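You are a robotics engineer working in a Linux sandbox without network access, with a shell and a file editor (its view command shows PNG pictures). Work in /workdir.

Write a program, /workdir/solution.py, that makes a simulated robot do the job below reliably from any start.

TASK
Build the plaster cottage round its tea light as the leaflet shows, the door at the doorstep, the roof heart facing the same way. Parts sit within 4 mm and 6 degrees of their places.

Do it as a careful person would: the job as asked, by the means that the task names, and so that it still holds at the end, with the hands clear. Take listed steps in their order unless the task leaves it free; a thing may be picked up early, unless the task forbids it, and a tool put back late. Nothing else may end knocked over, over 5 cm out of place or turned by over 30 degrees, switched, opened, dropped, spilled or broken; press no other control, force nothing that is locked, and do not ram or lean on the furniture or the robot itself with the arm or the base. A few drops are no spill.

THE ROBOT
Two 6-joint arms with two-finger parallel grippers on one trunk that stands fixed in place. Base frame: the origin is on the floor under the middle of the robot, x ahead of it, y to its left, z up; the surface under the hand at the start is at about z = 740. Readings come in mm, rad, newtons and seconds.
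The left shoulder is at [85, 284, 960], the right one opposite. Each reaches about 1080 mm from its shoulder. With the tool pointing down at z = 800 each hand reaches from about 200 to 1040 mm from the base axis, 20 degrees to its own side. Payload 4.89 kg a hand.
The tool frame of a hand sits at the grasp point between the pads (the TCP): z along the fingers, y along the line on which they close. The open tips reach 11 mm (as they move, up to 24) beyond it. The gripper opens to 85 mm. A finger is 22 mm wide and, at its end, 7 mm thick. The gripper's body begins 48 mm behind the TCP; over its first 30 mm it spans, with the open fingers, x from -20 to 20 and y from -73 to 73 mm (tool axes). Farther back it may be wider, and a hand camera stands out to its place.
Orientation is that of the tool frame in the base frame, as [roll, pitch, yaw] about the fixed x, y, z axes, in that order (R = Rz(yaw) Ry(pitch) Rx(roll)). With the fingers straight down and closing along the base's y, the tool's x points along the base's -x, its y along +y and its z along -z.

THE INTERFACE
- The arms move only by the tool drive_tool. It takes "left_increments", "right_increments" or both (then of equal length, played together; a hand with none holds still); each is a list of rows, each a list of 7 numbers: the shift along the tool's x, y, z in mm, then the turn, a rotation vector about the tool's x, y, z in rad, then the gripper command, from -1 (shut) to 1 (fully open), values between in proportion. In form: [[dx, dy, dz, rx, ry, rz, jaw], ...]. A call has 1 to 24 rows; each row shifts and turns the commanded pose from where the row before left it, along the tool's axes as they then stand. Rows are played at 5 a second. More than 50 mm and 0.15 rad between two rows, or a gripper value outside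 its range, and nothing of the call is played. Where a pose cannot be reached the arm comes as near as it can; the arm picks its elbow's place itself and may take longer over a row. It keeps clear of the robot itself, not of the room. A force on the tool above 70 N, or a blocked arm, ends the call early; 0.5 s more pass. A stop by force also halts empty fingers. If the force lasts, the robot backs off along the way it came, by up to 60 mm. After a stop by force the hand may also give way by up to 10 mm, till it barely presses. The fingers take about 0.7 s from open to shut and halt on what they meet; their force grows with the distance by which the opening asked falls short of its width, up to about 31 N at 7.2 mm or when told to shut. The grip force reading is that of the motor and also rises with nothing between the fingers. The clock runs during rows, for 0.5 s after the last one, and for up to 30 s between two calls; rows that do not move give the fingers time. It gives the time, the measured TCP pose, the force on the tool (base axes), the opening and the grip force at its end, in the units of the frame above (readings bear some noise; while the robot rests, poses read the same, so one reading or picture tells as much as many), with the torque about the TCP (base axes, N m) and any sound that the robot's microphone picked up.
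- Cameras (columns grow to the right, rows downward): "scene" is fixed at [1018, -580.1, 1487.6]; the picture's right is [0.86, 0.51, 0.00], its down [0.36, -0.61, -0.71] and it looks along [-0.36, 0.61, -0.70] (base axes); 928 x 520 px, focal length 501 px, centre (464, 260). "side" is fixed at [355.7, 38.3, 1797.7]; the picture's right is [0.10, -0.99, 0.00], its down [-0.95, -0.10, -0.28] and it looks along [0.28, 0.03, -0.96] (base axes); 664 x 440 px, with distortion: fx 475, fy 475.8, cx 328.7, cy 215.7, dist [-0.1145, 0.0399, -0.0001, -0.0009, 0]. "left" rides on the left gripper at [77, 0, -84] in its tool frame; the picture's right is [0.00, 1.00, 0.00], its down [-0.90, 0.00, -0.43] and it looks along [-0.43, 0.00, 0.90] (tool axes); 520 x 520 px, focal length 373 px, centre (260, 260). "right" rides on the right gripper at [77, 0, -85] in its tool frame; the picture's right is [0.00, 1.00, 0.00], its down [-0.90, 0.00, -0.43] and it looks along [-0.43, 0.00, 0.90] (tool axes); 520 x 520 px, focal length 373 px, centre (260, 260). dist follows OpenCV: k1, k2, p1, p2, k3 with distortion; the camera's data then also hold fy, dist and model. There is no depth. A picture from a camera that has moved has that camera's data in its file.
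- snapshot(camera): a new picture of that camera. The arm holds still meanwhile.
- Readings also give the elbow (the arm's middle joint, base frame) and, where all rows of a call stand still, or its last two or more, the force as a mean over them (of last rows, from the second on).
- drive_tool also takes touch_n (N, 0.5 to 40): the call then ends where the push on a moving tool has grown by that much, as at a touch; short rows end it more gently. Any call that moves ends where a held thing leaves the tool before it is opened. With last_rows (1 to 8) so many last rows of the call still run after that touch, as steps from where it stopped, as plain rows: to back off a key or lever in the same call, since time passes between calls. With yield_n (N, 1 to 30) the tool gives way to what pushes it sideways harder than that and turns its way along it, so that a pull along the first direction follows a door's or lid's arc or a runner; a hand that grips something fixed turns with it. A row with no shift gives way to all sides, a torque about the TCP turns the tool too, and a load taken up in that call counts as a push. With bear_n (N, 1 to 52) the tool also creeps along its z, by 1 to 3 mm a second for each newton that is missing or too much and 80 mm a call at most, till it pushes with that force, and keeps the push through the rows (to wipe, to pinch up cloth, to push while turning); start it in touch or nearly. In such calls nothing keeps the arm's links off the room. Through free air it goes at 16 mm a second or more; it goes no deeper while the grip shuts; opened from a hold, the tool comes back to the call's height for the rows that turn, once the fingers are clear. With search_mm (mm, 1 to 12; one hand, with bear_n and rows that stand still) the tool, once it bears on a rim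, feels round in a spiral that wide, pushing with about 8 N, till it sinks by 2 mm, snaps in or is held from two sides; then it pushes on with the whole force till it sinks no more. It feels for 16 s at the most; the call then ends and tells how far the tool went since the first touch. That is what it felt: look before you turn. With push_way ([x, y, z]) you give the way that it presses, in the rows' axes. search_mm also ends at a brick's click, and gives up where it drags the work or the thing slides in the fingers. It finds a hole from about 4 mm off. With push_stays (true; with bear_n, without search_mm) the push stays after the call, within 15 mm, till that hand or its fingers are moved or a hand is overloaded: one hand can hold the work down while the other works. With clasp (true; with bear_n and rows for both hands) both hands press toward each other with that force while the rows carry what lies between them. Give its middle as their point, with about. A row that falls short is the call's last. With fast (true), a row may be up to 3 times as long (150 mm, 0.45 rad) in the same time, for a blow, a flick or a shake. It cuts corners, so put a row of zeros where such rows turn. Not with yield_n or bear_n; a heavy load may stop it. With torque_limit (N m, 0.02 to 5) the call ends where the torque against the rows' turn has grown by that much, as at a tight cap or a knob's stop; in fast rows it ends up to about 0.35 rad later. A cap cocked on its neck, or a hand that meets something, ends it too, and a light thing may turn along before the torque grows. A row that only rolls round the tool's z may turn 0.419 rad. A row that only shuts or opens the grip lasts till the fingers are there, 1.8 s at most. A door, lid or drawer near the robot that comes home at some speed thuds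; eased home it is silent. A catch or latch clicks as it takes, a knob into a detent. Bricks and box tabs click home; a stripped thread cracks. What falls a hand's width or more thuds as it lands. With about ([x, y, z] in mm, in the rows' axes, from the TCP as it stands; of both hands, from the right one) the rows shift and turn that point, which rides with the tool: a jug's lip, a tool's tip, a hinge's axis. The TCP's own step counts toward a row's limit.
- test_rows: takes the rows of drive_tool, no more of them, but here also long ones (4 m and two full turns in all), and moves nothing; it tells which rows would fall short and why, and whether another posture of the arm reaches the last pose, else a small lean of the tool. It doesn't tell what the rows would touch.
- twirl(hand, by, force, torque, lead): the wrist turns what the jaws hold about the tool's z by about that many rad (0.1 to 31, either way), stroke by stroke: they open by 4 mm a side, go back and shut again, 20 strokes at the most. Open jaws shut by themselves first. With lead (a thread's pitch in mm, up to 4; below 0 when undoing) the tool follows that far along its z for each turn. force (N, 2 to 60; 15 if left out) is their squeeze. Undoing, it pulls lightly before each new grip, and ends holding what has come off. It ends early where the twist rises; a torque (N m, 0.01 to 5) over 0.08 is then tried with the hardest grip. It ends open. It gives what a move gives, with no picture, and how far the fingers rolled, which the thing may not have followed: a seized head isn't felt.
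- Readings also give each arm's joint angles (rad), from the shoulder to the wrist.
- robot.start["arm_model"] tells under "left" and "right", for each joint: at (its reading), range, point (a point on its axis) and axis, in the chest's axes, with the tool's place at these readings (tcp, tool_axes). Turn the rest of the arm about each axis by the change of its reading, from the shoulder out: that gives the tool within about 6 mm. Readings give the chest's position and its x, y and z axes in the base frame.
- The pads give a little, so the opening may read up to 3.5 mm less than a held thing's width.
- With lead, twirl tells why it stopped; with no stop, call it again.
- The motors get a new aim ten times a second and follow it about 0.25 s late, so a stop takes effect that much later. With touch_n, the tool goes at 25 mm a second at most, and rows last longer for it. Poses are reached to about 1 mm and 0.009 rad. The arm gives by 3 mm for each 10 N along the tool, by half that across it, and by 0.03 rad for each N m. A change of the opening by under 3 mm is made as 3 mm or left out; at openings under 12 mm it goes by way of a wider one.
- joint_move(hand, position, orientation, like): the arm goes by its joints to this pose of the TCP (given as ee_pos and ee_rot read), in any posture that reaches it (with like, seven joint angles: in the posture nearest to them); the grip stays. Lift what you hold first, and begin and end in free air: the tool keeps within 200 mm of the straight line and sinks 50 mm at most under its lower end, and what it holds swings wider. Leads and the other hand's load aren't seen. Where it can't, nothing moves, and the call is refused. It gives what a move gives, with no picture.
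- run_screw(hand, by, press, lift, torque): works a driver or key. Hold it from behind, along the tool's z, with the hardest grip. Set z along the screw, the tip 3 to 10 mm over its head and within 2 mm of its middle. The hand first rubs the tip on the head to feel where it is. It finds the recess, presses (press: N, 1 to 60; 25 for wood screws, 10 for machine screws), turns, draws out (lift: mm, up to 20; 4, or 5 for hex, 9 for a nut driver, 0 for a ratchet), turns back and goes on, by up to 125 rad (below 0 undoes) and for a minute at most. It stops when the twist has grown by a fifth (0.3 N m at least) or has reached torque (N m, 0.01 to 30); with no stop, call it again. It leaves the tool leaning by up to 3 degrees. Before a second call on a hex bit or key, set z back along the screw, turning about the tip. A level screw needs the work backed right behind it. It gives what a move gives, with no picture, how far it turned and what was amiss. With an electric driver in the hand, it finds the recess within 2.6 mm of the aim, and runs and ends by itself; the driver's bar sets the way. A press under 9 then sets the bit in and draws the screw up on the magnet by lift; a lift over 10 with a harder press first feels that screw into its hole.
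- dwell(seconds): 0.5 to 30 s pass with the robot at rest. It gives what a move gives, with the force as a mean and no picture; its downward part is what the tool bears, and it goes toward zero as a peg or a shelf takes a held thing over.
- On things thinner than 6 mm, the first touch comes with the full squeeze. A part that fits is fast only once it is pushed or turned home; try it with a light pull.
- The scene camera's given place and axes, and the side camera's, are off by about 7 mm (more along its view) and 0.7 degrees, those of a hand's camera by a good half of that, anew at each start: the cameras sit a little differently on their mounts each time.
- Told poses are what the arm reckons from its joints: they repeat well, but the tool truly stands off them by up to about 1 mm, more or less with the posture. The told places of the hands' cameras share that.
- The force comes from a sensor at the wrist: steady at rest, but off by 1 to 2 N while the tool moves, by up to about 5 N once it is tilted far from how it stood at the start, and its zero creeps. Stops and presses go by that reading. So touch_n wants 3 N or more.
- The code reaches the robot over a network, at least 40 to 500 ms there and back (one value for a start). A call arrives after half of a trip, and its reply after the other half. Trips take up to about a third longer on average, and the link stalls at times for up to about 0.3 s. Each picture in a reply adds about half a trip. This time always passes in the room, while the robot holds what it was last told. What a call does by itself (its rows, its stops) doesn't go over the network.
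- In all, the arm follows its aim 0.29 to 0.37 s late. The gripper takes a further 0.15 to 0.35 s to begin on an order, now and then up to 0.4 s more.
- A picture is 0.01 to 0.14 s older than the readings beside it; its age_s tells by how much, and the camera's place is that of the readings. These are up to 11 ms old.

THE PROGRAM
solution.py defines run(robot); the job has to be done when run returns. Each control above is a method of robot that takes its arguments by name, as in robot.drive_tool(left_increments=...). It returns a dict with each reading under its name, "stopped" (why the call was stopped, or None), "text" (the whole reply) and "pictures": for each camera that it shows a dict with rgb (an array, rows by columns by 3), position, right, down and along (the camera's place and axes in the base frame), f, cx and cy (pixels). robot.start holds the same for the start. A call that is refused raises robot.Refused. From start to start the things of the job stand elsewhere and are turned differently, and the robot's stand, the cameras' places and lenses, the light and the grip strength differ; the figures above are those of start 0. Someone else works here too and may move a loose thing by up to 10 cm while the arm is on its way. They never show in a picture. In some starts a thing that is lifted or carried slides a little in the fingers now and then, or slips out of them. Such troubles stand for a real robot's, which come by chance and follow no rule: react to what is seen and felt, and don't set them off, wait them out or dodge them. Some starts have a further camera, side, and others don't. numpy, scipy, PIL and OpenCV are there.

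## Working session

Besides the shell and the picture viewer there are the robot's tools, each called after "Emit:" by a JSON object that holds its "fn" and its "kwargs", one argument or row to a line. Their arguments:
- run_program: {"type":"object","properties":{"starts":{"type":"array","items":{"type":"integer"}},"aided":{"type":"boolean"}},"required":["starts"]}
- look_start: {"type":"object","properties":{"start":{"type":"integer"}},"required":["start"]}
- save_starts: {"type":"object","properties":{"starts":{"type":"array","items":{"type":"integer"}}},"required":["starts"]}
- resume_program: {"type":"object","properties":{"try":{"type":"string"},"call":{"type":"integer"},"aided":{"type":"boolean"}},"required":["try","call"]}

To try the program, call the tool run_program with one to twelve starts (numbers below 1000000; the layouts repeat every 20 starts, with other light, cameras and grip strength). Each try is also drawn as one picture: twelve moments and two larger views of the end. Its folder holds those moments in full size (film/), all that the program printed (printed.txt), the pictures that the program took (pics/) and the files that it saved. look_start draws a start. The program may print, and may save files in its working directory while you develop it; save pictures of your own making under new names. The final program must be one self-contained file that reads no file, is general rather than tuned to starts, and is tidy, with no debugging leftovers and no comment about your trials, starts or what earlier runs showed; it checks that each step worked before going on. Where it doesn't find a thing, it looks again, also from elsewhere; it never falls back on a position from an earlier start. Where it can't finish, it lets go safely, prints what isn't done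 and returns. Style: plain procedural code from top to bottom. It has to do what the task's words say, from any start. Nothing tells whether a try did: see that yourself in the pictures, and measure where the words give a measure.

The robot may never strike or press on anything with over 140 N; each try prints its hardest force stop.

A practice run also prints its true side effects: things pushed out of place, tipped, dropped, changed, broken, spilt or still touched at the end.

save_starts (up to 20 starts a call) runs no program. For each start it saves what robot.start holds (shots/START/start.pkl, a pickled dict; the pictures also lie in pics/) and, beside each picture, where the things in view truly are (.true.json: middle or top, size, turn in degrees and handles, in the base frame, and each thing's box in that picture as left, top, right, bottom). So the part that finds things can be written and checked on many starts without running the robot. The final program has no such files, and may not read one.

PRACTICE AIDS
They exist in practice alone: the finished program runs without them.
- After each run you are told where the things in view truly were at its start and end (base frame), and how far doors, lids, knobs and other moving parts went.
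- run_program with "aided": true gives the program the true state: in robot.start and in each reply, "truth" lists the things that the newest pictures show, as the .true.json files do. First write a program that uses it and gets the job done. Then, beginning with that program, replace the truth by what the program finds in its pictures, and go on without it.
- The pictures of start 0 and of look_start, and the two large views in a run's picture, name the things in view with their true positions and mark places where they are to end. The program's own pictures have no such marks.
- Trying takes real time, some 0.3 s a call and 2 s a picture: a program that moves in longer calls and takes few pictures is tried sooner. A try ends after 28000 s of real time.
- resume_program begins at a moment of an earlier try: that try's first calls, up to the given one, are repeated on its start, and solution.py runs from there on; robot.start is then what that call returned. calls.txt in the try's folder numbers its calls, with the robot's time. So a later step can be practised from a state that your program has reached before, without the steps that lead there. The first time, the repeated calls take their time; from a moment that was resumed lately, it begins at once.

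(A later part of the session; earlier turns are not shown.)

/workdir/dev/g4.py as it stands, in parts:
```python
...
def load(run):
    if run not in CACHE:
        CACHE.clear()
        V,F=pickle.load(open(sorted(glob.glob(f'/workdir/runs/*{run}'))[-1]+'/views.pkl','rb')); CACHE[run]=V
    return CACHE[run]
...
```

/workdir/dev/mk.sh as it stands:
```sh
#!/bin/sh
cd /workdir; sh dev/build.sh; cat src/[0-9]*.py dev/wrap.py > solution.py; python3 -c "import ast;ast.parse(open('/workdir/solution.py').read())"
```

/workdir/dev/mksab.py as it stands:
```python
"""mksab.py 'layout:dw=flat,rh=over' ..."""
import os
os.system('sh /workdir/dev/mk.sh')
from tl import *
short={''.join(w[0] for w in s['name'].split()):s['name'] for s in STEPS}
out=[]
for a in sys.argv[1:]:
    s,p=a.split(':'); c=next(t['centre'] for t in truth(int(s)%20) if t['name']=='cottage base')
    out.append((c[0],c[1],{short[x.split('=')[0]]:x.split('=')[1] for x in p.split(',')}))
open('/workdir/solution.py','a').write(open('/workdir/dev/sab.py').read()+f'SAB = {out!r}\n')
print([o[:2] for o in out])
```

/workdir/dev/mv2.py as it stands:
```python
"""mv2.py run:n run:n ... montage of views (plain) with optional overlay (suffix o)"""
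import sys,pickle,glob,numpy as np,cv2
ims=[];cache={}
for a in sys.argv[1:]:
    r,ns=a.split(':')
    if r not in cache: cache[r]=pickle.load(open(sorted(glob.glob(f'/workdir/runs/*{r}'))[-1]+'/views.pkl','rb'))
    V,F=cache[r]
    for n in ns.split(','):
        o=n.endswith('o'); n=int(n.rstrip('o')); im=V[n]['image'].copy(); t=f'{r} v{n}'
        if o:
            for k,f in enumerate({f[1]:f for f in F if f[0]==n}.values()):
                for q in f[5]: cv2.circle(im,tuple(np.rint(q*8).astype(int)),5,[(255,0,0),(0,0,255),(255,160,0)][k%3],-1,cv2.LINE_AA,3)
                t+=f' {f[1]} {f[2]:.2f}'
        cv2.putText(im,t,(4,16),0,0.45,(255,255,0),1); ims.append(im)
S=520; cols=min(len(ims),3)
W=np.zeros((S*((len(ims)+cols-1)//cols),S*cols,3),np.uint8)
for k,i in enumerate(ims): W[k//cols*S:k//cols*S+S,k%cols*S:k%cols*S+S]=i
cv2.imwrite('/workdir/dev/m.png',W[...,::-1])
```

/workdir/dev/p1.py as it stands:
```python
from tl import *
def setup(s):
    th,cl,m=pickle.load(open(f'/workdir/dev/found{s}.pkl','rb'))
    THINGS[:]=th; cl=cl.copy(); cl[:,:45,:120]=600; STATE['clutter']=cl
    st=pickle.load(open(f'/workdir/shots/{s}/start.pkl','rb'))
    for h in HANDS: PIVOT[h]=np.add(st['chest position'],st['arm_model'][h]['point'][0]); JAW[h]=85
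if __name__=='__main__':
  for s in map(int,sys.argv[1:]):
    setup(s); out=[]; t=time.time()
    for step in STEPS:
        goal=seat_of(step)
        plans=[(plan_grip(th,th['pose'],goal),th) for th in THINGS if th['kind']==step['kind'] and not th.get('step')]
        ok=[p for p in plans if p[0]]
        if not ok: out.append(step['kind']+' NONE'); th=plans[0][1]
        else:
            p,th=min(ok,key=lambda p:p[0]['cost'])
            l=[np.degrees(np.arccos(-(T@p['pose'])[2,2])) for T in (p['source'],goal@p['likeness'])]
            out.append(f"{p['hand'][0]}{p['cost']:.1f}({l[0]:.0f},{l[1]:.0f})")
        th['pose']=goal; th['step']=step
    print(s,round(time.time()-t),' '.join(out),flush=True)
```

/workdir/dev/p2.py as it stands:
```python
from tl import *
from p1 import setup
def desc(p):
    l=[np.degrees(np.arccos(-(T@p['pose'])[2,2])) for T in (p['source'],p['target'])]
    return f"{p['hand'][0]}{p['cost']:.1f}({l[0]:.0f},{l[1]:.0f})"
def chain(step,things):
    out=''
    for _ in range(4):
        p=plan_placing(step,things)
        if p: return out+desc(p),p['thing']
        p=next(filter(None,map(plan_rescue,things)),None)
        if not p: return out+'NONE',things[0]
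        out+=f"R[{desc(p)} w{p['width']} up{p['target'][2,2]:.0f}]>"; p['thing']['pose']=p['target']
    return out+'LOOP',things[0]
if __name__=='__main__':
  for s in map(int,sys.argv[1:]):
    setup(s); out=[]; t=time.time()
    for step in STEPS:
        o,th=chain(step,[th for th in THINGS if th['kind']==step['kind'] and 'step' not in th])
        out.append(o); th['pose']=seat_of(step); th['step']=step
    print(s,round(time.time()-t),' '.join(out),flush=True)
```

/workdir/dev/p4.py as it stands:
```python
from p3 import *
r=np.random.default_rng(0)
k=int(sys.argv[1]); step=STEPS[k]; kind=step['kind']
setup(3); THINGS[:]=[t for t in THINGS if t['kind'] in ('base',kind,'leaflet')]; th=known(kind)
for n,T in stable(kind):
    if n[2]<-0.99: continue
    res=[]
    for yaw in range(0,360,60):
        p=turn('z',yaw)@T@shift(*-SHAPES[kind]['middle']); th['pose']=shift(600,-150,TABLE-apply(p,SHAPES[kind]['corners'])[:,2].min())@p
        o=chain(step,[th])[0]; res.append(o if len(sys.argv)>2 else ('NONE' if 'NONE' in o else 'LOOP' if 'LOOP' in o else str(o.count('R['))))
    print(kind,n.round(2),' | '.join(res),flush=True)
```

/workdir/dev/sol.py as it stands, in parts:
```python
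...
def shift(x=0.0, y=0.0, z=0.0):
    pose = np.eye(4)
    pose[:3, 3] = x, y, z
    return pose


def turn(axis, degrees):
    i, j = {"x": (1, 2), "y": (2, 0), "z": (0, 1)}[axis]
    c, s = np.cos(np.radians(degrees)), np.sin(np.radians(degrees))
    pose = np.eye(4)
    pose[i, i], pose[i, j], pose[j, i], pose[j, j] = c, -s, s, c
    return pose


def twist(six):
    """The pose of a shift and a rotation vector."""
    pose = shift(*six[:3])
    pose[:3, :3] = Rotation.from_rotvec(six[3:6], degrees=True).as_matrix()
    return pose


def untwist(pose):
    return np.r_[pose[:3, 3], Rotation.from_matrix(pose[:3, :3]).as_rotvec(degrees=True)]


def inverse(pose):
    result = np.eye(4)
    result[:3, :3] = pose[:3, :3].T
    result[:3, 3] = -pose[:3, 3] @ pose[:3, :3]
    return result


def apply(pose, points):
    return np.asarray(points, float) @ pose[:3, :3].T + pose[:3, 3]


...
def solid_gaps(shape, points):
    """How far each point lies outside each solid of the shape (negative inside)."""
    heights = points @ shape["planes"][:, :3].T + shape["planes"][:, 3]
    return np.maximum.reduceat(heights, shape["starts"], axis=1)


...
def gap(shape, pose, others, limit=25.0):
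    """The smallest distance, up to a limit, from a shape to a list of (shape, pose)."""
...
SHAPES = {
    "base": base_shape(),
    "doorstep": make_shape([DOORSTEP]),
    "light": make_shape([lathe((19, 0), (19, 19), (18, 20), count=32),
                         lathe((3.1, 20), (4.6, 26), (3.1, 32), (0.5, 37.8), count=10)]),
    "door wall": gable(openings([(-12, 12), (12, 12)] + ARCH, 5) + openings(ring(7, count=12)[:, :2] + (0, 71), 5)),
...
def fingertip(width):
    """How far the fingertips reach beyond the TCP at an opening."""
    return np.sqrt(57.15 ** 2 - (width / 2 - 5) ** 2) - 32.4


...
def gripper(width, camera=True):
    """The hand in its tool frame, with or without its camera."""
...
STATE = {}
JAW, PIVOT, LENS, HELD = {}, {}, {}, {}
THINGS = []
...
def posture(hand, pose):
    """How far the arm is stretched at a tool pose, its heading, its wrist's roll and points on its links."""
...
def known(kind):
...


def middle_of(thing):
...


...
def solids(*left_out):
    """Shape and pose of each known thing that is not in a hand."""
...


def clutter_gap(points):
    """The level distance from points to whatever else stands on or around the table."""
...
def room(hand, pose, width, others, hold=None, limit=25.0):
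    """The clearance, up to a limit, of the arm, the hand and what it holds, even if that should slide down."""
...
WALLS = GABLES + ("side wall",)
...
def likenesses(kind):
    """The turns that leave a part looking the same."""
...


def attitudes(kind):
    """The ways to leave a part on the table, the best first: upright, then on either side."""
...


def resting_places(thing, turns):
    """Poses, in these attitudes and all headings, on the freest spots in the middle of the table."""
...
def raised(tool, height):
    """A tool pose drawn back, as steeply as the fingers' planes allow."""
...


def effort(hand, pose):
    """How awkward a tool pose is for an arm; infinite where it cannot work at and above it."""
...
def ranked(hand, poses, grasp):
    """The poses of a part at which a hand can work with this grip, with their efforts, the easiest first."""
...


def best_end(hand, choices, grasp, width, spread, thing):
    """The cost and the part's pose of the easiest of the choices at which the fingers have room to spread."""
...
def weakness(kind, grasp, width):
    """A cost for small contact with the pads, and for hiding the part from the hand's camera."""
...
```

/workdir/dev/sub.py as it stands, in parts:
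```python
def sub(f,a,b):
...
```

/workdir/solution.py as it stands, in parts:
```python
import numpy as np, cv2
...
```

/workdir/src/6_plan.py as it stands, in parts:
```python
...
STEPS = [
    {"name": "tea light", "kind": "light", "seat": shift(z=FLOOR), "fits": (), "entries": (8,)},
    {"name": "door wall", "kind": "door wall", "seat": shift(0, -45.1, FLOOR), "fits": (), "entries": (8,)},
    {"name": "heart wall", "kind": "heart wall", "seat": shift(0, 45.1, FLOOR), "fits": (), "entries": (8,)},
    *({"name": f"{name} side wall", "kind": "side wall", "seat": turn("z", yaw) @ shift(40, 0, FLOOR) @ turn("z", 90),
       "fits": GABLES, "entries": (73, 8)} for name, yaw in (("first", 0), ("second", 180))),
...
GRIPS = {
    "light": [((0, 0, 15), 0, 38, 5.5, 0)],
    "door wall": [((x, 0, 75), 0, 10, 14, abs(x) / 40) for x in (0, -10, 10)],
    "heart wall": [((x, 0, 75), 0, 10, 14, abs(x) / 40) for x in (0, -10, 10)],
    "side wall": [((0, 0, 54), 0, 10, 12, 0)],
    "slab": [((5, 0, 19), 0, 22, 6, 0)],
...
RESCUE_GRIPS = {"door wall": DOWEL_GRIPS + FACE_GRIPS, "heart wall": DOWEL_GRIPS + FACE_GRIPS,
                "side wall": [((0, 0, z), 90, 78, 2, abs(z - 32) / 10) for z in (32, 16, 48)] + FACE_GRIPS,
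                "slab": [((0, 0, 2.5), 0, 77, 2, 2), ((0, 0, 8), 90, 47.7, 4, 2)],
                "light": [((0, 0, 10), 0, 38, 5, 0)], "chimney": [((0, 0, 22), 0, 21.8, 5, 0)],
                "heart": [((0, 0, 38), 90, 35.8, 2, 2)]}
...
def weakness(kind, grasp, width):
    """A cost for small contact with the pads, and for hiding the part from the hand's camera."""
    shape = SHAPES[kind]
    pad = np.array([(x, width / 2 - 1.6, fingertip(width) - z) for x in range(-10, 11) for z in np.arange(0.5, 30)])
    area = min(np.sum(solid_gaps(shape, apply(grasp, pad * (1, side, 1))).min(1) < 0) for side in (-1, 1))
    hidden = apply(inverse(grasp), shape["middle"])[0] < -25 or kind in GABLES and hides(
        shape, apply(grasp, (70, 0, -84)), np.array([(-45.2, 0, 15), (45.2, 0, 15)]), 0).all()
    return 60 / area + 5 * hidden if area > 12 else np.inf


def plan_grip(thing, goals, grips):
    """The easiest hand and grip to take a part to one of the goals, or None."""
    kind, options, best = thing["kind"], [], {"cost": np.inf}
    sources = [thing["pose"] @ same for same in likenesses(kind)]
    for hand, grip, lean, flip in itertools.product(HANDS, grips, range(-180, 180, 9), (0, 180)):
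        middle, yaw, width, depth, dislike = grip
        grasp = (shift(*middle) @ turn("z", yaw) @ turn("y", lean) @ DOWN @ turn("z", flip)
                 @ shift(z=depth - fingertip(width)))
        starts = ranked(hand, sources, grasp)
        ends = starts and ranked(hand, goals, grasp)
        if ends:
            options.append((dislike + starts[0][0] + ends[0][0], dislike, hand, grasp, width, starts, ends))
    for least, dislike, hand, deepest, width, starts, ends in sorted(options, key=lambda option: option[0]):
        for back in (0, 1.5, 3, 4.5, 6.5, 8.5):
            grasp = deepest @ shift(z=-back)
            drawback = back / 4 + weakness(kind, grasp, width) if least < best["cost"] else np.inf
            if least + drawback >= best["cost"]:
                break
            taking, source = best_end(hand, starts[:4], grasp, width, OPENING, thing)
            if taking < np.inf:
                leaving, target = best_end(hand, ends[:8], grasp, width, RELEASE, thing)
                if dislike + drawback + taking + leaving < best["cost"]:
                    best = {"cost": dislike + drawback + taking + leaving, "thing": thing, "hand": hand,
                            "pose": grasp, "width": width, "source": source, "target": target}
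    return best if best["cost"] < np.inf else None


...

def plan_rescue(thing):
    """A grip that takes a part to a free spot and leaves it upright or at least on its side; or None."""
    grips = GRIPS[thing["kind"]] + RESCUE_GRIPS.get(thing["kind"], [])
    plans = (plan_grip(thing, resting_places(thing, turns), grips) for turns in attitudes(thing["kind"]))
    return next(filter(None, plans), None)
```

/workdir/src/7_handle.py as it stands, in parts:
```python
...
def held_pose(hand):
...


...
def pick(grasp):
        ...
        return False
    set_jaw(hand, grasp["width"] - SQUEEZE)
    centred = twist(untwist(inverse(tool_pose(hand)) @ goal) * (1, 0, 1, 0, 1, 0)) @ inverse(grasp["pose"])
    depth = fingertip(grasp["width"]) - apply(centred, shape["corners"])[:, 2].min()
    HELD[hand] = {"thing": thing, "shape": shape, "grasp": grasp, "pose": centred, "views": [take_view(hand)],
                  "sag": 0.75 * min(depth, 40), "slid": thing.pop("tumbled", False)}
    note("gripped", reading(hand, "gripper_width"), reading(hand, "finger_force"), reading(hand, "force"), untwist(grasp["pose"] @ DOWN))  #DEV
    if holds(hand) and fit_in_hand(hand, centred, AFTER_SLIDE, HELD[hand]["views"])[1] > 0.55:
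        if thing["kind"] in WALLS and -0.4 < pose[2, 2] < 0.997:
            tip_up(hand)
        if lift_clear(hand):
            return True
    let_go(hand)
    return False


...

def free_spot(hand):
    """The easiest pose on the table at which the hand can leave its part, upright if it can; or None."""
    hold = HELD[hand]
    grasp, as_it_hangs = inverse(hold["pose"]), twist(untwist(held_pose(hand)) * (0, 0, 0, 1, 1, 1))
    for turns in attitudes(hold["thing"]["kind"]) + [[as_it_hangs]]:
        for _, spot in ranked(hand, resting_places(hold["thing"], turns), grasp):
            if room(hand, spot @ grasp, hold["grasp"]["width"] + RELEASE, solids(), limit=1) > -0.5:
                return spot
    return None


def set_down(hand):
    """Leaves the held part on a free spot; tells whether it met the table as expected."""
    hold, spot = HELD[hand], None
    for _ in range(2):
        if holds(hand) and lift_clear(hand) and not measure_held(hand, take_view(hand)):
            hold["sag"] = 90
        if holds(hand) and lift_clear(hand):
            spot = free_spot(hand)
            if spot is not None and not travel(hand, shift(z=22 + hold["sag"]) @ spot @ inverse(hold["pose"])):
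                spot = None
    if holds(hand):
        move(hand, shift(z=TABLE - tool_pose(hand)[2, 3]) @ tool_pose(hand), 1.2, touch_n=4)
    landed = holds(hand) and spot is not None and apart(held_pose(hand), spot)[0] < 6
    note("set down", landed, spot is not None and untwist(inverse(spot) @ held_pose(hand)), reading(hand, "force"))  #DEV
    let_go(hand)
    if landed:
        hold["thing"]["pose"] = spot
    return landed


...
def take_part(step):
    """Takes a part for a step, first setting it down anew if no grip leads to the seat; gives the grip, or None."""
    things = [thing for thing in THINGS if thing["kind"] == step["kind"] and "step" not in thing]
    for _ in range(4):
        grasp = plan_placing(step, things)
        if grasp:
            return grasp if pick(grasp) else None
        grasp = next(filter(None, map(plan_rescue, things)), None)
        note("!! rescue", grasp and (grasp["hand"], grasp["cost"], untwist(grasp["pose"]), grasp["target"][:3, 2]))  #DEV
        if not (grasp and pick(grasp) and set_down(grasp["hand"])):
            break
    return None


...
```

View /workdir/dev/m.png

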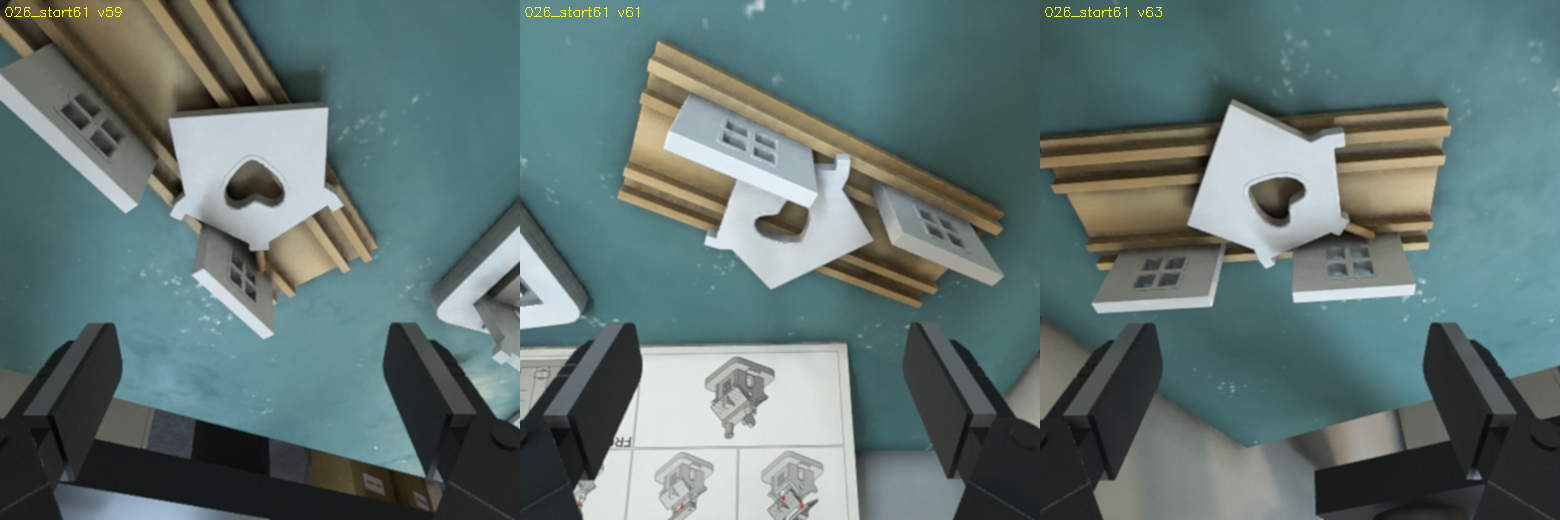

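```bash
cd /workdir/dev; cat > /tmp/e.py <<'E'
from sub import sub
sub('6_plan.py','if area > 12 else','if area > 32 else')
sub('6_plan.py','''def plan_rescue(thing):''','''def neighbours(things):
    """The other loose parts that stand close to these, the closest first."""
    shapes = [(SHAPES[thing["kind"]], thing["pose"]) for thing in things]
    gaps = [(gap(SHAPES[other["kind"]], other["pose"], shapes, 50), other) for other in THINGS
            if other["kind"] in GRIPS and "step" not in other and not any(other is thing for thing in things)]
    return [other for distance, other in sorted(gaps, key=lambda pair: pair[0]) if distance < 50]


def plan_rescue(thing):''')
sub('7_handle.py','map(plan_rescue, things)','map(plan_rescue, things + neighbours(things))')
sub('7_handle.py','''"""Takes a part for a step, first setting it down anew if no grip leads to the seat; gives the grip, or None."""''','''"""Takes a part for a step; gives the grip, or None.

    If no grip leads to the seat, the part, or one that is in its way, is first set down elsewhere.
    """''')
sub('7_handle.py','''    for _ in range(4):
        grasp = plan_placing''','''    for _ in range(5):
        grasp = plan_placing''')
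E
python3 - < /tmp/e.py; sh build.sh; sed -i 's/map(plan_rescue,things)/map(plan_rescue,things+neighbours(things))/; s/R\[{desc(p)} w/R[{p["thing"]["kind"][:6]} {desc(p)} w/' p2.py; cat > p5.py <<'E'
from p2 import *
import glob
from g4 import load
for run,n,k in (('026_start61',64,2),('026_start60',56,1),('025_start46',85,2),('025_start42',143,2),('026_start66',68,0)):
    s=int(run.split('start')[1]); setup(s%20); V=load(run)
    while not any(kk==STEPS[k]['kind'] for kk,p,st in V[n]['things']): n+=1
    THINGS[:]=[dict(kind=kk,pose=p,**({'step':next(x for x in STEPS if x['name']==st)} if st else {})) for kk,p,st in V[n]['things']]
    STATE['clutter']=pickle.load(open(glob.glob(f'/workdir/runs/{run}/state.pkl')[0],'rb'))[1].astype(np.float32)
    th=[t for t in THINGS if t['kind']==STEPS[k]['kind']]; t=time.time()
    print(run,middle_of(th[0]),chain(STEPS[k],th)[0],round(time.time()-t),flush=True)
E
export OMP_NUM_THREADS=1; (python3 p5.py > /tmp/a.txt 2>&1 &  for k in 0 1 3 8 9; do python3 p4.py $k; done > /tmp/b.txt 2>&1; wait); cat /tmp/a.txt /tmp/b.txt
```

```text
/workdir/dev/p2.py:4: RuntimeWarning: invalid value encountered in arccos
  l=[np.degrees(np.arccos(-(T@p['pose'])[2,2])) for T in (p['source'],p['target'])]
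026_start61 [643.91 307.66 763.01] R[side w l0.3(nan,0) w78 up1]>R[heart  l15.4(45,45) w4 up1]>l1.1(9,9) 14
026_start60 [570.83 138.13 750.43] R[door w l6.6(4,9) w4 up0]>R[door w l5.6(0,0) w4 up0]>R[door w l5.6(0,0) w4 up0]>R[door w l5.6(0,0) w4 up0]>LOOP 12
025_start46 [844.9  256.06 756.86] R[side w l0.2(0,0) w78 up1]>NONE 13
025_start42 [731.88  50.71 758.08] R[heart  l8.1(14,0) w4 up0]>R[heart  l5.6(0,0) w4 up0]>R[heart  l5.6(0,0) w4 up0]>R[heart  l5.6(0,0) w4 up0]>LOOP 13
026_start66 [912.76 159.46 759.4 ] R[light l0.9(14,9) w38 up0]>R[light l6.9(45,45) w38 up1]>l0.4(0,0) 5
door wall [-0. -1.  0.] 1 | 1 | 1 | 1 | 1 | 1
side wall [-1. -0. -0.] 1 | 1 | 1 | 1 | 1 | 1
side wall [ 0. -1.  0.] 1 | 1 | 1 | 1 | 1 | 1
side wall [-0. -0.  1.] 2 | 2 | 2 | 2 | 2 | 2
heart [-0.99 -0.   -0.16] 1 | 1 | 1 | 1 | 1 | 1
heart [ 0.   -0.99  0.12] 1 | 1 | 1 | 1 | 1 | 1
heart [-0. -0.  1.] 2 | 2 | 2 | 2 | 2 | 2
chimney [-0.99 -0.13 -0.04] 1 | 1 | 1 | 1 | 1 | 1
chimney [ 0. -0.  1.] 2 | 2 | 2 | 2 | 2 | 2
```

```bash
cd /workdir/dev; cat > p6.py <<'E'
from p2 import *
import glob,sol
from g4 import load
run,n,k='026_start60',56,1
s=int(run.split('start')[1]); setup(s%20); V=load(run)
THINGS[:]=[dict(kind=kk,pose=p,**({'step':next(x for x in STEPS if x['name']==st)} if st else {})) for kk,p,st in V[n]['things']]
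STATE['clutter']=pickle.load(open(glob.glob(f'/workdir/runs/{run}/state.pkl')[0],'rb'))[1].astype(np.float32)
th=known('door wall'); p=plan_rescue(th); th['pose']=p['target']; print(middle_of(th),th['pose'][:3,2],p['hand'])
goals=resting_places(th,attitudes('door wall')[0]); print(len(goals),{tuple(g[:2,3].round()) for g in goals})
for hand in HANDS:
  for lean in (-54,-45,-36,36,45,54):
    for flip in (0,180):
        for z in (102,112):
          for back in (3,4.5,6.5,8.5):
            grasp=shift(0,0,z)@turn('z',90)@turn('y',lean)@DOWN@turn('z',flip)@shift(z=2-fingertip(4)-back)
            st=ranked(hand,[th['pose']@x for x in likenesses('door wall')],grasp); en=ranked(hand,goals,grasp); w=weakness('door wall',grasp,4)
            if st and en and w<np.inf:
                a=best_end(hand,st[:4],grasp,4,OPENING,th)[0]
                if a<np.inf: print(hand,lean,flip,z,back,round(w,1),round(a,1),best_end(hand,en[:8],grasp,4,RELEASE,th)[0],best_end(hand,en,grasp,4,RELEASE,th)[0])
E
python3 p6.py 2>&1 | head -30
```

```text
[600. 177. 745.] [ 1. -0.  0.] left
36 {(np.float64(600.0), np.float64(177.0)), (np.float64(675.0), np.float64(96.0)), (np.float64(681.0), np.float64(6.0))}
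```

```bash
cd /workdir/dev; cat >> p6.py <<'E'
print([(t['kind'],t['pose'][:2,3].round().tolist()) for t in THINGS])
for hand in HANDS:
  for flip in (0,180):
    grasp=shift(0,0,112)@turn('z',90)@turn('y',45)@DOWN@turn('z',flip)@shift(z=2-fingertip(4)-6.5)
    for x in likenesses('door wall'):
        T=th['pose']@x@grasp
        if T[2,2]<0: print(hand,flip,T[:3,2],np.round(posture(hand,T)[:3]),effort(hand,T),weakness('door wall',grasp,4),room(hand,T,4,solids(th)),room(hand,raised(T,LOOK),85,solids(th)))
for back in (0,1.5,3,4.5,6.5,8.5):
    grasp=shift(0,0,112)@turn('z',90)@turn('y',45)@DOWN@shift(z=2-fingertip(4)-back); T=[th['pose']@x@grasp for x in likenesses('door wall')]; T=min(T,key=lambda t:t[2,2])
    print(back,weakness('door wall',grasp,4),gap(gripper(4),T,[(SHAPES['table'],shift(z=TABLE))]))
E
python3 p6.py 2>&1 | tail -12
```

```text
36 {(np.float64(600.0), np.float64(177.0)), (np.float64(675.0), np.float64(96.0)), (np.float64(681.0), np.float64(6.0))}
[('base', [834.0, 23.0]), ('light', [834.0, 23.0]), ('leaflet', [1034.0, 65.0]), ('leaflet', [1034.0, -623.0]), ('rack', [752.0, 306.0]), ('side wall', [718.0, 372.0]), ('side wall', [716.0, 240.0]), ('heart wall', [788.0, 371.0]), ('heart', [994.0, -234.0]), ('slab', [574.0, 30.0]), ('chimney', [737.0, -273.0]), ('beam', [707.0, -199.0]), ('slab', [634.0, -122.0]), ('mould', [769.0, -418.0]), ('mould', [669.0, -418.0]), ('door wall', [538.0, 177.0])]
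left 0 [-0.71  0.   -0.71] [ 738.   -8. -174.] inf 6.666666666666667 -10.430550079551011 25.0
left 180 [-0.71  0.   -0.71] [738.  -8.   6.] 3.2585415159909616 6.666666666666667 -10.430550079551004 25.0
right 0 [-0.71  0.   -0.71] [900.  30. 158.] inf 6.666666666666667 -10.430550079551011 25.0
right 180 [-0.71  0.   -0.71] [900.  30. -22.] inf 6.666666666666667 -10.430550079551004 25.0
0 5.6976744186046515 -4.192388155425164
1.5 5.7407407407407405 -3.131727983645277
3 5.967741935483871 -2.071067811865504
4.5 6.111111111111111 -1.0104076400856172
6.5 6.666666666666667 0.40380592228748924
8.5 inf 1.8180194846605957
```

```bash
cd /workdir/dev; cat > /tmp/e.py <<'E'
from sub import sub
sub('6_plan.py','if area > 32 else','if area > 26 else')
sub('6_plan.py','for back in (0, 1.5, 3, 4.5, 6.5, 8.5):','for back in np.arange(0, 9.5, 0.75):')
sub('6_plan.py','90, 78, 2, abs(z - 32) / 10)','90, 78, 2, 1 + abs(z - 32) / 10)')
sub('6_plan.py','''    """A grip that takes a part to a free spot and leaves it upright or at least on its side; or None."""
    grips = GRIPS[thing["kind"]] + RESCUE_GRIPS.get(thing["kind"], [])
    plans = (plan_grip(thing, resting_places(thing, turns), grips) for turns in attitudes(thing["kind"]))
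    return next(filter(None, plans), None)''','''    """A grip that stands a part up on a free spot, or else lays it where such a grip can follow; or None."""
    grips, pose = GRIPS[thing["kind"]] + RESCUE_GRIPS.get(thing["kind"], []), thing["pose"]
    standing, lying = (resting_places(thing, turns) for turns in attitudes(thing["kind"]))
    direct = plan_grip(thing, standing, grips)
    for _ in range(0 if direct else 12):
        plan = plan_grip(thing, lying, grips)
        if not plan:
            break
        thing["pose"] = plan["target"]
        sequel = plan_grip(thing, standing, grips)
        thing["pose"] = pose
        if sequel:
            return plan
        lying = [spot for spot in lying if np.abs(spot[:3, 2:] - plan["target"][:3, 2:]).max() > 0.6]
    return direct''')
sub('7_handle.py','''        if thing["kind"] in WALLS and -0.4 < pose[2, 2] < 0.997:''','''        if thing["kind"] in WALLS and -0.4 < pose[2, 2] < 0.997 < grasp["target"][2, 2]:''')
sub('7_handle.py','''def free_spot(hand):
    """The easiest pose on the table at which the hand can leave its part, upright if it can; or None."""
    hold = HELD[hand]
    grasp, as_it_hangs = inverse(hold["pose"]), twist(untwist(held_pose(hand)) * (0, 0, 0, 1, 1, 1))
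    for turns in attitudes(hold["thing"]["kind"]) + [[as_it_hangs]]:
        for _, spot in ranked(hand, resting_places(hold["thing"], turns), grasp):
''','''def free_spot(hand, planned):
    """A pose on the table at which the hand can leave its part: a planned one, else upright if it can; or None."""
    hold = HELD[hand]
    grasp, as_it_hangs = inverse(hold["pose"]), twist(untwist(held_pose(hand)) * (0, 0, 0, 1, 1, 1))
    others = [resting_places(hold["thing"], turns) for turns in attitudes(hold["thing"]["kind"]) + [[as_it_hangs]]]
    for spots in [planned] + others:
        for _, spot in ranked(hand, spots, grasp):
''')
sub('7_handle.py','def set_down(hand):','def set_down(hand, planned=()):')
sub('7_handle.py','spot = free_spot(hand)','spot = free_spot(hand, planned)')
sub('7_handle.py','set_down(grasp["hand"])):','set_down(grasp["hand"], [grasp["target"]])):')
E
python3 - < /tmp/e.py; sed -i 's/free_spot(hand)/free_spot(hand, ())/' sab.py; sh build.sh; export OMP_NUM_THREADS=1; (python3 -W ignore p5.py > /tmp/a.txt 2>&1 &  for k in 1 3 8 9 5; do python3 p4.py $k; done > /tmp/b.txt 2>&1; wait); cat /tmp/a.txt /tmp/b.txt
```

```text
026_start61 [643.91 307.66 763.01] R[side w l0.3(nan,0) w10 up1]>R[heart  l15.0(36,54) w4 up1]>l1.1(9,9) 17
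026_start60 [570.83 138.13 750.43] R[door w l6.2(5,0) w4 up0]>R[door w l17.3(36,54) w4 up1]>r0.8(9,9) 9
025_start46 [844.9  256.06 756.86] R[side w l0.4(0,0) w10 up1]>NONE 16
025_start42 [731.88  50.71 758.08] R[heart  l8.8(14,0) w4 up0]>R[heart  r14.7(36,54) w4 up1]>r1.3(9,9) 38
026_start66 [912.76 159.46 759.4 ] R[light l0.9(14,9) w38 up0]>R[light l6.9(45,45) w38 up1]>l0.4(0,0) 7
door wall [-0. -1.  0.] 1 | 1 | 1 | 1 | 1 | 1
side wall [-1. -0. -0.] 1 | 1 | 1 | 1 | 1 | 1
side wall [ 0. -1.  0.] 1 | 1 | 1 | 1 | 1 | 1
side wall [-0. -0.  1.] 2 | 2 | 2 | 2 | 2 | 2
heart [-0.99 -0.   -0.16] 1 | 1 | 1 | 1 | 1 | 1
heart [ 0.   -0.99  0.12] 1 | 1 | 1 | 1 | 1 | 1
heart [-0. -0.  1.] 2 | 2 | 2 | 2 | 2 | 2
chimney [-0.99 -0.13 -0.04] 1 | 1 | 1 | 1 | 1 | 1
chimney [ 0. -0.  1.] 2 | 2 | 2 | 2 | 2 | 2
slab [-1. -0. -0.] 1 | 1 | LOOP | 1 | 1 | 1
slab [-0.48 -0.    0.88] LOOP | LOOP | NONE | LOOP | LOOP | NONE
slab [ 0.71 -0.    0.71] LOOP | LOOP | NONE | LOOP | LOOP | NONE
```

```bash
cd /workdir/dev; export OMP_NUM_THREADS=1; (python3 -W ignore p2.py 0 2 4 6 8 10 12 14 16 18 > /tmp/a.txt 2>&1 & python3 -W ignore p2.py 1 3 5 7 9 11 13 15 17 19 > /tmp/b.txt 2>&1; wait); cat /tmp/a.txt /tmp/b.txt | cut -c1-260; python3 mv2.py 025_start46:81,83
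```

```text
0 3 r1.3(9,9) l1.6(9,9) l1.0(9,9) l3.0(9,9) l0.6(0,0) r9.0(45,10) l1.9(9,26) l3.5(18,18) r2.5(27,27) r2.3(18,18)
2 3 l0.7(0,0) l1.1(9,9) l1.2(9,9) l0.5(0,0) l0.5(0,0) r2.2(9,26) r2.9(18,17) r0.8(nan,0) r0.7(0,0) r0.8(0,0)
4 3 r0.7(nan,0) l1.0(9,9) l0.9(9,9) l0.5(nan,0) l0.8(9,9) l2.5(9,26) r2.4(9,26) r0.7(0,0) r1.1(0,0) r0.7(0,0)
6 4 l1.5(9,9) l1.2(9,9) l1.2(9,9) l0.5(0,0) l0.4(0,0) l2.3(9,26) R[slab r3.2(18,18) w22 up1]>l2.2(9,26) l1.2(0,0) r11.7(36,36) l0.5(0,0)
8 3 r0.5(0,0) l1.1(9,9) l1.1(9,9) l0.5(0,0) l0.5(0,0) l3.0(9,26) r2.0(9,26) r0.7(0,0) r0.4(0,0) r0.9(0,0)
10 3 r0.6(0,0) l1.1(9,9) l1.2(9,9) l0.4(nan,0) l0.8(9,9) r1.7(9,26) r2.3(9,26) r0.8(0,0) r0.8(0,0) l0.5(0,0)
12 3 l0.7(0,0) l1.1(9,9) l1.2(9,9) l0.4(0,0) l0.5(0,0) r2.2(9,26) r5.1(27,8) r0.8(0,0) r4.2(18,18) r1.1(9,9)
14 3 l0.4(0,0) l1.2(9,9) l1.2(9,9) l0.4(0,0) l0.4(0,0) l2.2(9,26) r2.7(18,17) r0.7(0,0) r0.9(nan,0) r0.7(0,0)
16 4 r0.6(0,0) l1.1(9,9) l1.0(9,9) l0.4(0,0) l0.7(9,9) r2.6(9,26) r2.2(9,26) r0.6(0,0) r0.6(0,0) r0.7(0,0)
18 3 l0.5(0,0) l1.1(9,9) l1.2(9,9) l0.4(0,0) l0.5(0,0) r2.3(9,26) l2.5(9,26) r0.7(0,0) r1.0(9,9) r0.8(0,0)
1 4 r0.7(nan,0) l1.1(9,9) l1.0(9,9) l0.4(0,0) l1.4(9,9) r2.2(9,26) l2.9(9,26) r0.6(0,0) r0.9(0,0) l0.5(0,0)
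3 3 l0.4(0,nan) l1.1(9,9) l1.1(9,9) l0.5(0,nan) l0.7(9,9) r2.2(9,26) r2.9(18,17) r0.7(0,nan) r0.7(0,nan) r0.8(0,nan)
5 3 l0.8(0,0) l1.2(9,9) l1.2(9,9) l0.5(0,0) l0.5(0,0) r2.4(9,26) l2.7(18,17) r1.7(0,0) r1.2(9,9) r1.9(9,9)
7 3 r1.6(9,9) l1.1(9,9) l1.2(9,9) l0.5(0,0) l0.5(0,0) l2.2(9,26) l2.6(9,26) r0.9(0,0) r0.9(0,0) l0.5(0,0)
9 3 r0.5(0,0) l1.1(9,9) l1.3(9,9) l0.5(0,0) l0.5(0,0) l2.1(9,26) r2.3(18,17) r0.6(0,0) r0.7(9,9) l0.6(0,0)
11 3 l0.6(0,0) l0.8(9,9) l0.8(9,9) l0.6(nan,0) l0.6(nan,0) l2.1(9,26) l4.8(18,17) l1.6(0,0) l5.2(18,18) l1.1(9,9)
13 3 r3.2(18,18) l1.2(9,9) l1.2(9,9) l0.5(0,0) l0.7(9,9) r2.4(9,26) l2.7(0,35) r1.0(0,0) r0.8(0,0) r0.9(0,0)
15 3 r0.9(0,0) l0.9(9,9) l0.8(9,9) l0.5(0,0) l0.6(0,0) l2.0(9,26) l2.3(18,17) r1.1(0,0) r1.4(9,9) r0.8(0,0)
17 3 r1.3(9,9) l1.0(9,9) l1.1(9,9) l0.6(0,0) l0.6(0,0) l2.5(9,26) r2.0(9,26) r0.8(0,0) r0.3(0,0) r0.9(0,0)
19 4 r0.5(0,0) l1.1(9,9) l0.9(9,9) l0.7(0,0) l0.9(9,9) r2.5(18,17) l1.9(9,26) r0.7(0,0) r0.3(0,0) l0.5(0,0)
```

View /workdir/dev/m.png

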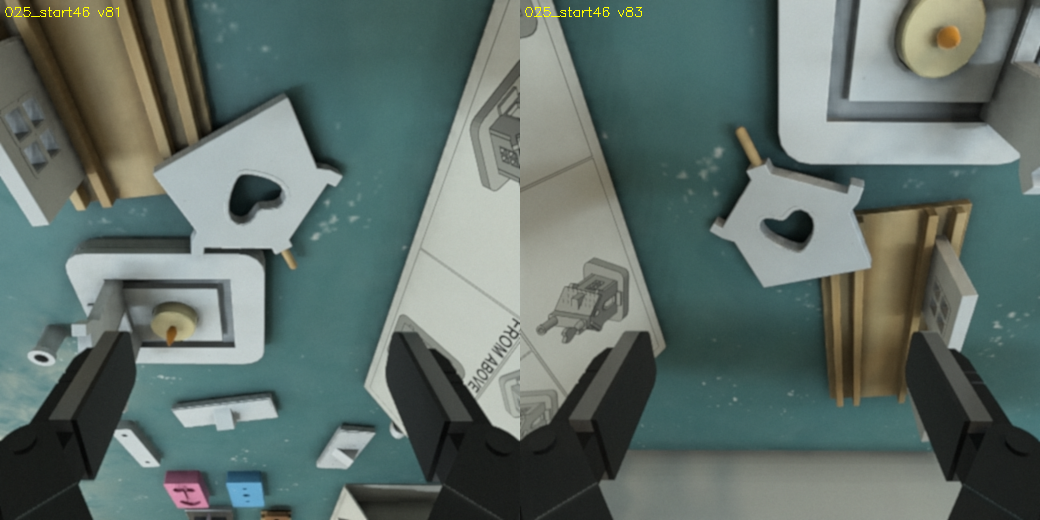

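```bash
cd /workdir/dev; cat > p6.py <<'E'
from p2 import *
import glob,sol
from g4 import load
run,n,k='025_start46',85,2
s=int(run.split('start')[1]); setup(s%20); V=load(run)
THINGS[:]=[dict(kind=kk,pose=p,**({'step':next(x for x in STEPS if x['name']==st)} if st else {})) for kk,p,st in V[n]['things']]
STATE['clutter']=pickle.load(open(glob.glob(f'/workdir/runs/{run}/state.pkl')[0],'rb'))[1].astype(np.float32)
th=known('heart wall'); _pg=sol.plan_grip
def pg(*a):
    p=_pg(*a); print(len(a[1]),p and (desc(p),p['target'][:3,3].round(),p['target'][:3,2])); return p
sol.plan_grip=pg
plan_rescue(th); print(th['pose'])
for hand in HANDS:
 for yaw in (45,90,135):
  for lean in (-108,-90,-72,72,90,108):
    for flip in (0,180):
        grasp=shift(0,0,112)@turn('z',yaw)@turn('y',lean)@DOWN@turn('z',flip)@shift(z=2-fingertip(4))
        T=th['pose']@grasp
        if effort(hand,T)<np.inf:
            J=posture(hand,T)[3]
            print(hand,yaw,lean,flip,round(effort(hand,T),1),[round(float(x),1) for x in (room(hand,T,4,solids(th)),room(hand,T,20,solids()),room(hand,raised(T,LOOK),85,solids(th)),clutter_gap(J),min(solid_gaps(sh,apply(inverse(se),J)).min() for sh,se in solids(th)))])
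E
python3 -W ignore p6.py 2>&1 | head -40
```

```text
36 None
60 None
[[  0.88   0.2    0.42 818.73]
 [  0.42   0.03  -0.91 312.4 ]
 [ -0.2    0.98  -0.06 760.73]
 [  0.     0.     0.     1.  ]]
left 90 90 0 3.0 [0.0, 0.0, 25.0, 252.0, 123.9]
left 90 90 180 2.8 [0.0, 0.0, 25.0, 252.0, 123.9]
left 90 108 0 0.9 [0.0, 0.0, 25.0, 240.0, 161.6]
left 90 108 180 0.7 [0.0, 0.0, 25.0, 240.0, 161.6]
left 135 72 0 3.4 [-11.2, -11.2, 6.2, 381.0, 60.8]
left 135 72 180 2.7 [-11.2, -11.2, 6.2, 381.0, 60.8]
left 135 90 0 2.2 [-1.8, -6.6, -4.3, 351.0, 77.8]
left 135 90 180 2.0 [-1.8, -6.6, -4.3, 351.0, 77.8]
left 135 108 0 2.5 [-1.8, -5.1, 0.0, 309.0, 91.8]
left 135 108 180 2.3 [-1.8, -5.1, 0.0, 309.0, 91.8]
right 135 72 0 5.2 [-0.9, -6.3, 6.2, 405.5, 98.2]
right 135 72 180 5.2 [-0.9, -6.3, 6.2, 405.5, 98.2]
right 135 90 0 4.9 [-11.3, -11.3, -4.3, 446.8, 60.7]
right 135 90 180 5.0 [-11.3, -11.3, -4.3, 446.8, 60.7]
```

```bash
cd /workdir/dev; python3 mksab.py 60:dw=flat,c=early 61:hw=early 63:dw=early,hw=early 64:hw=tip,fsw=tip 66:hw=mid,tl=early 69:dw=early,hw=early,rh=lift 71:dw=early,hw=early,fsw=early 73:hw=over,ssw=early
```

```text
[(834.0, 24.0), (706.0, 56.0), (659.0, 43.0), (663.0, 58.0), (769.0, 147.0), (586.0, 12.0), (758.0, 150.0), (657.0, 82.0)]
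```

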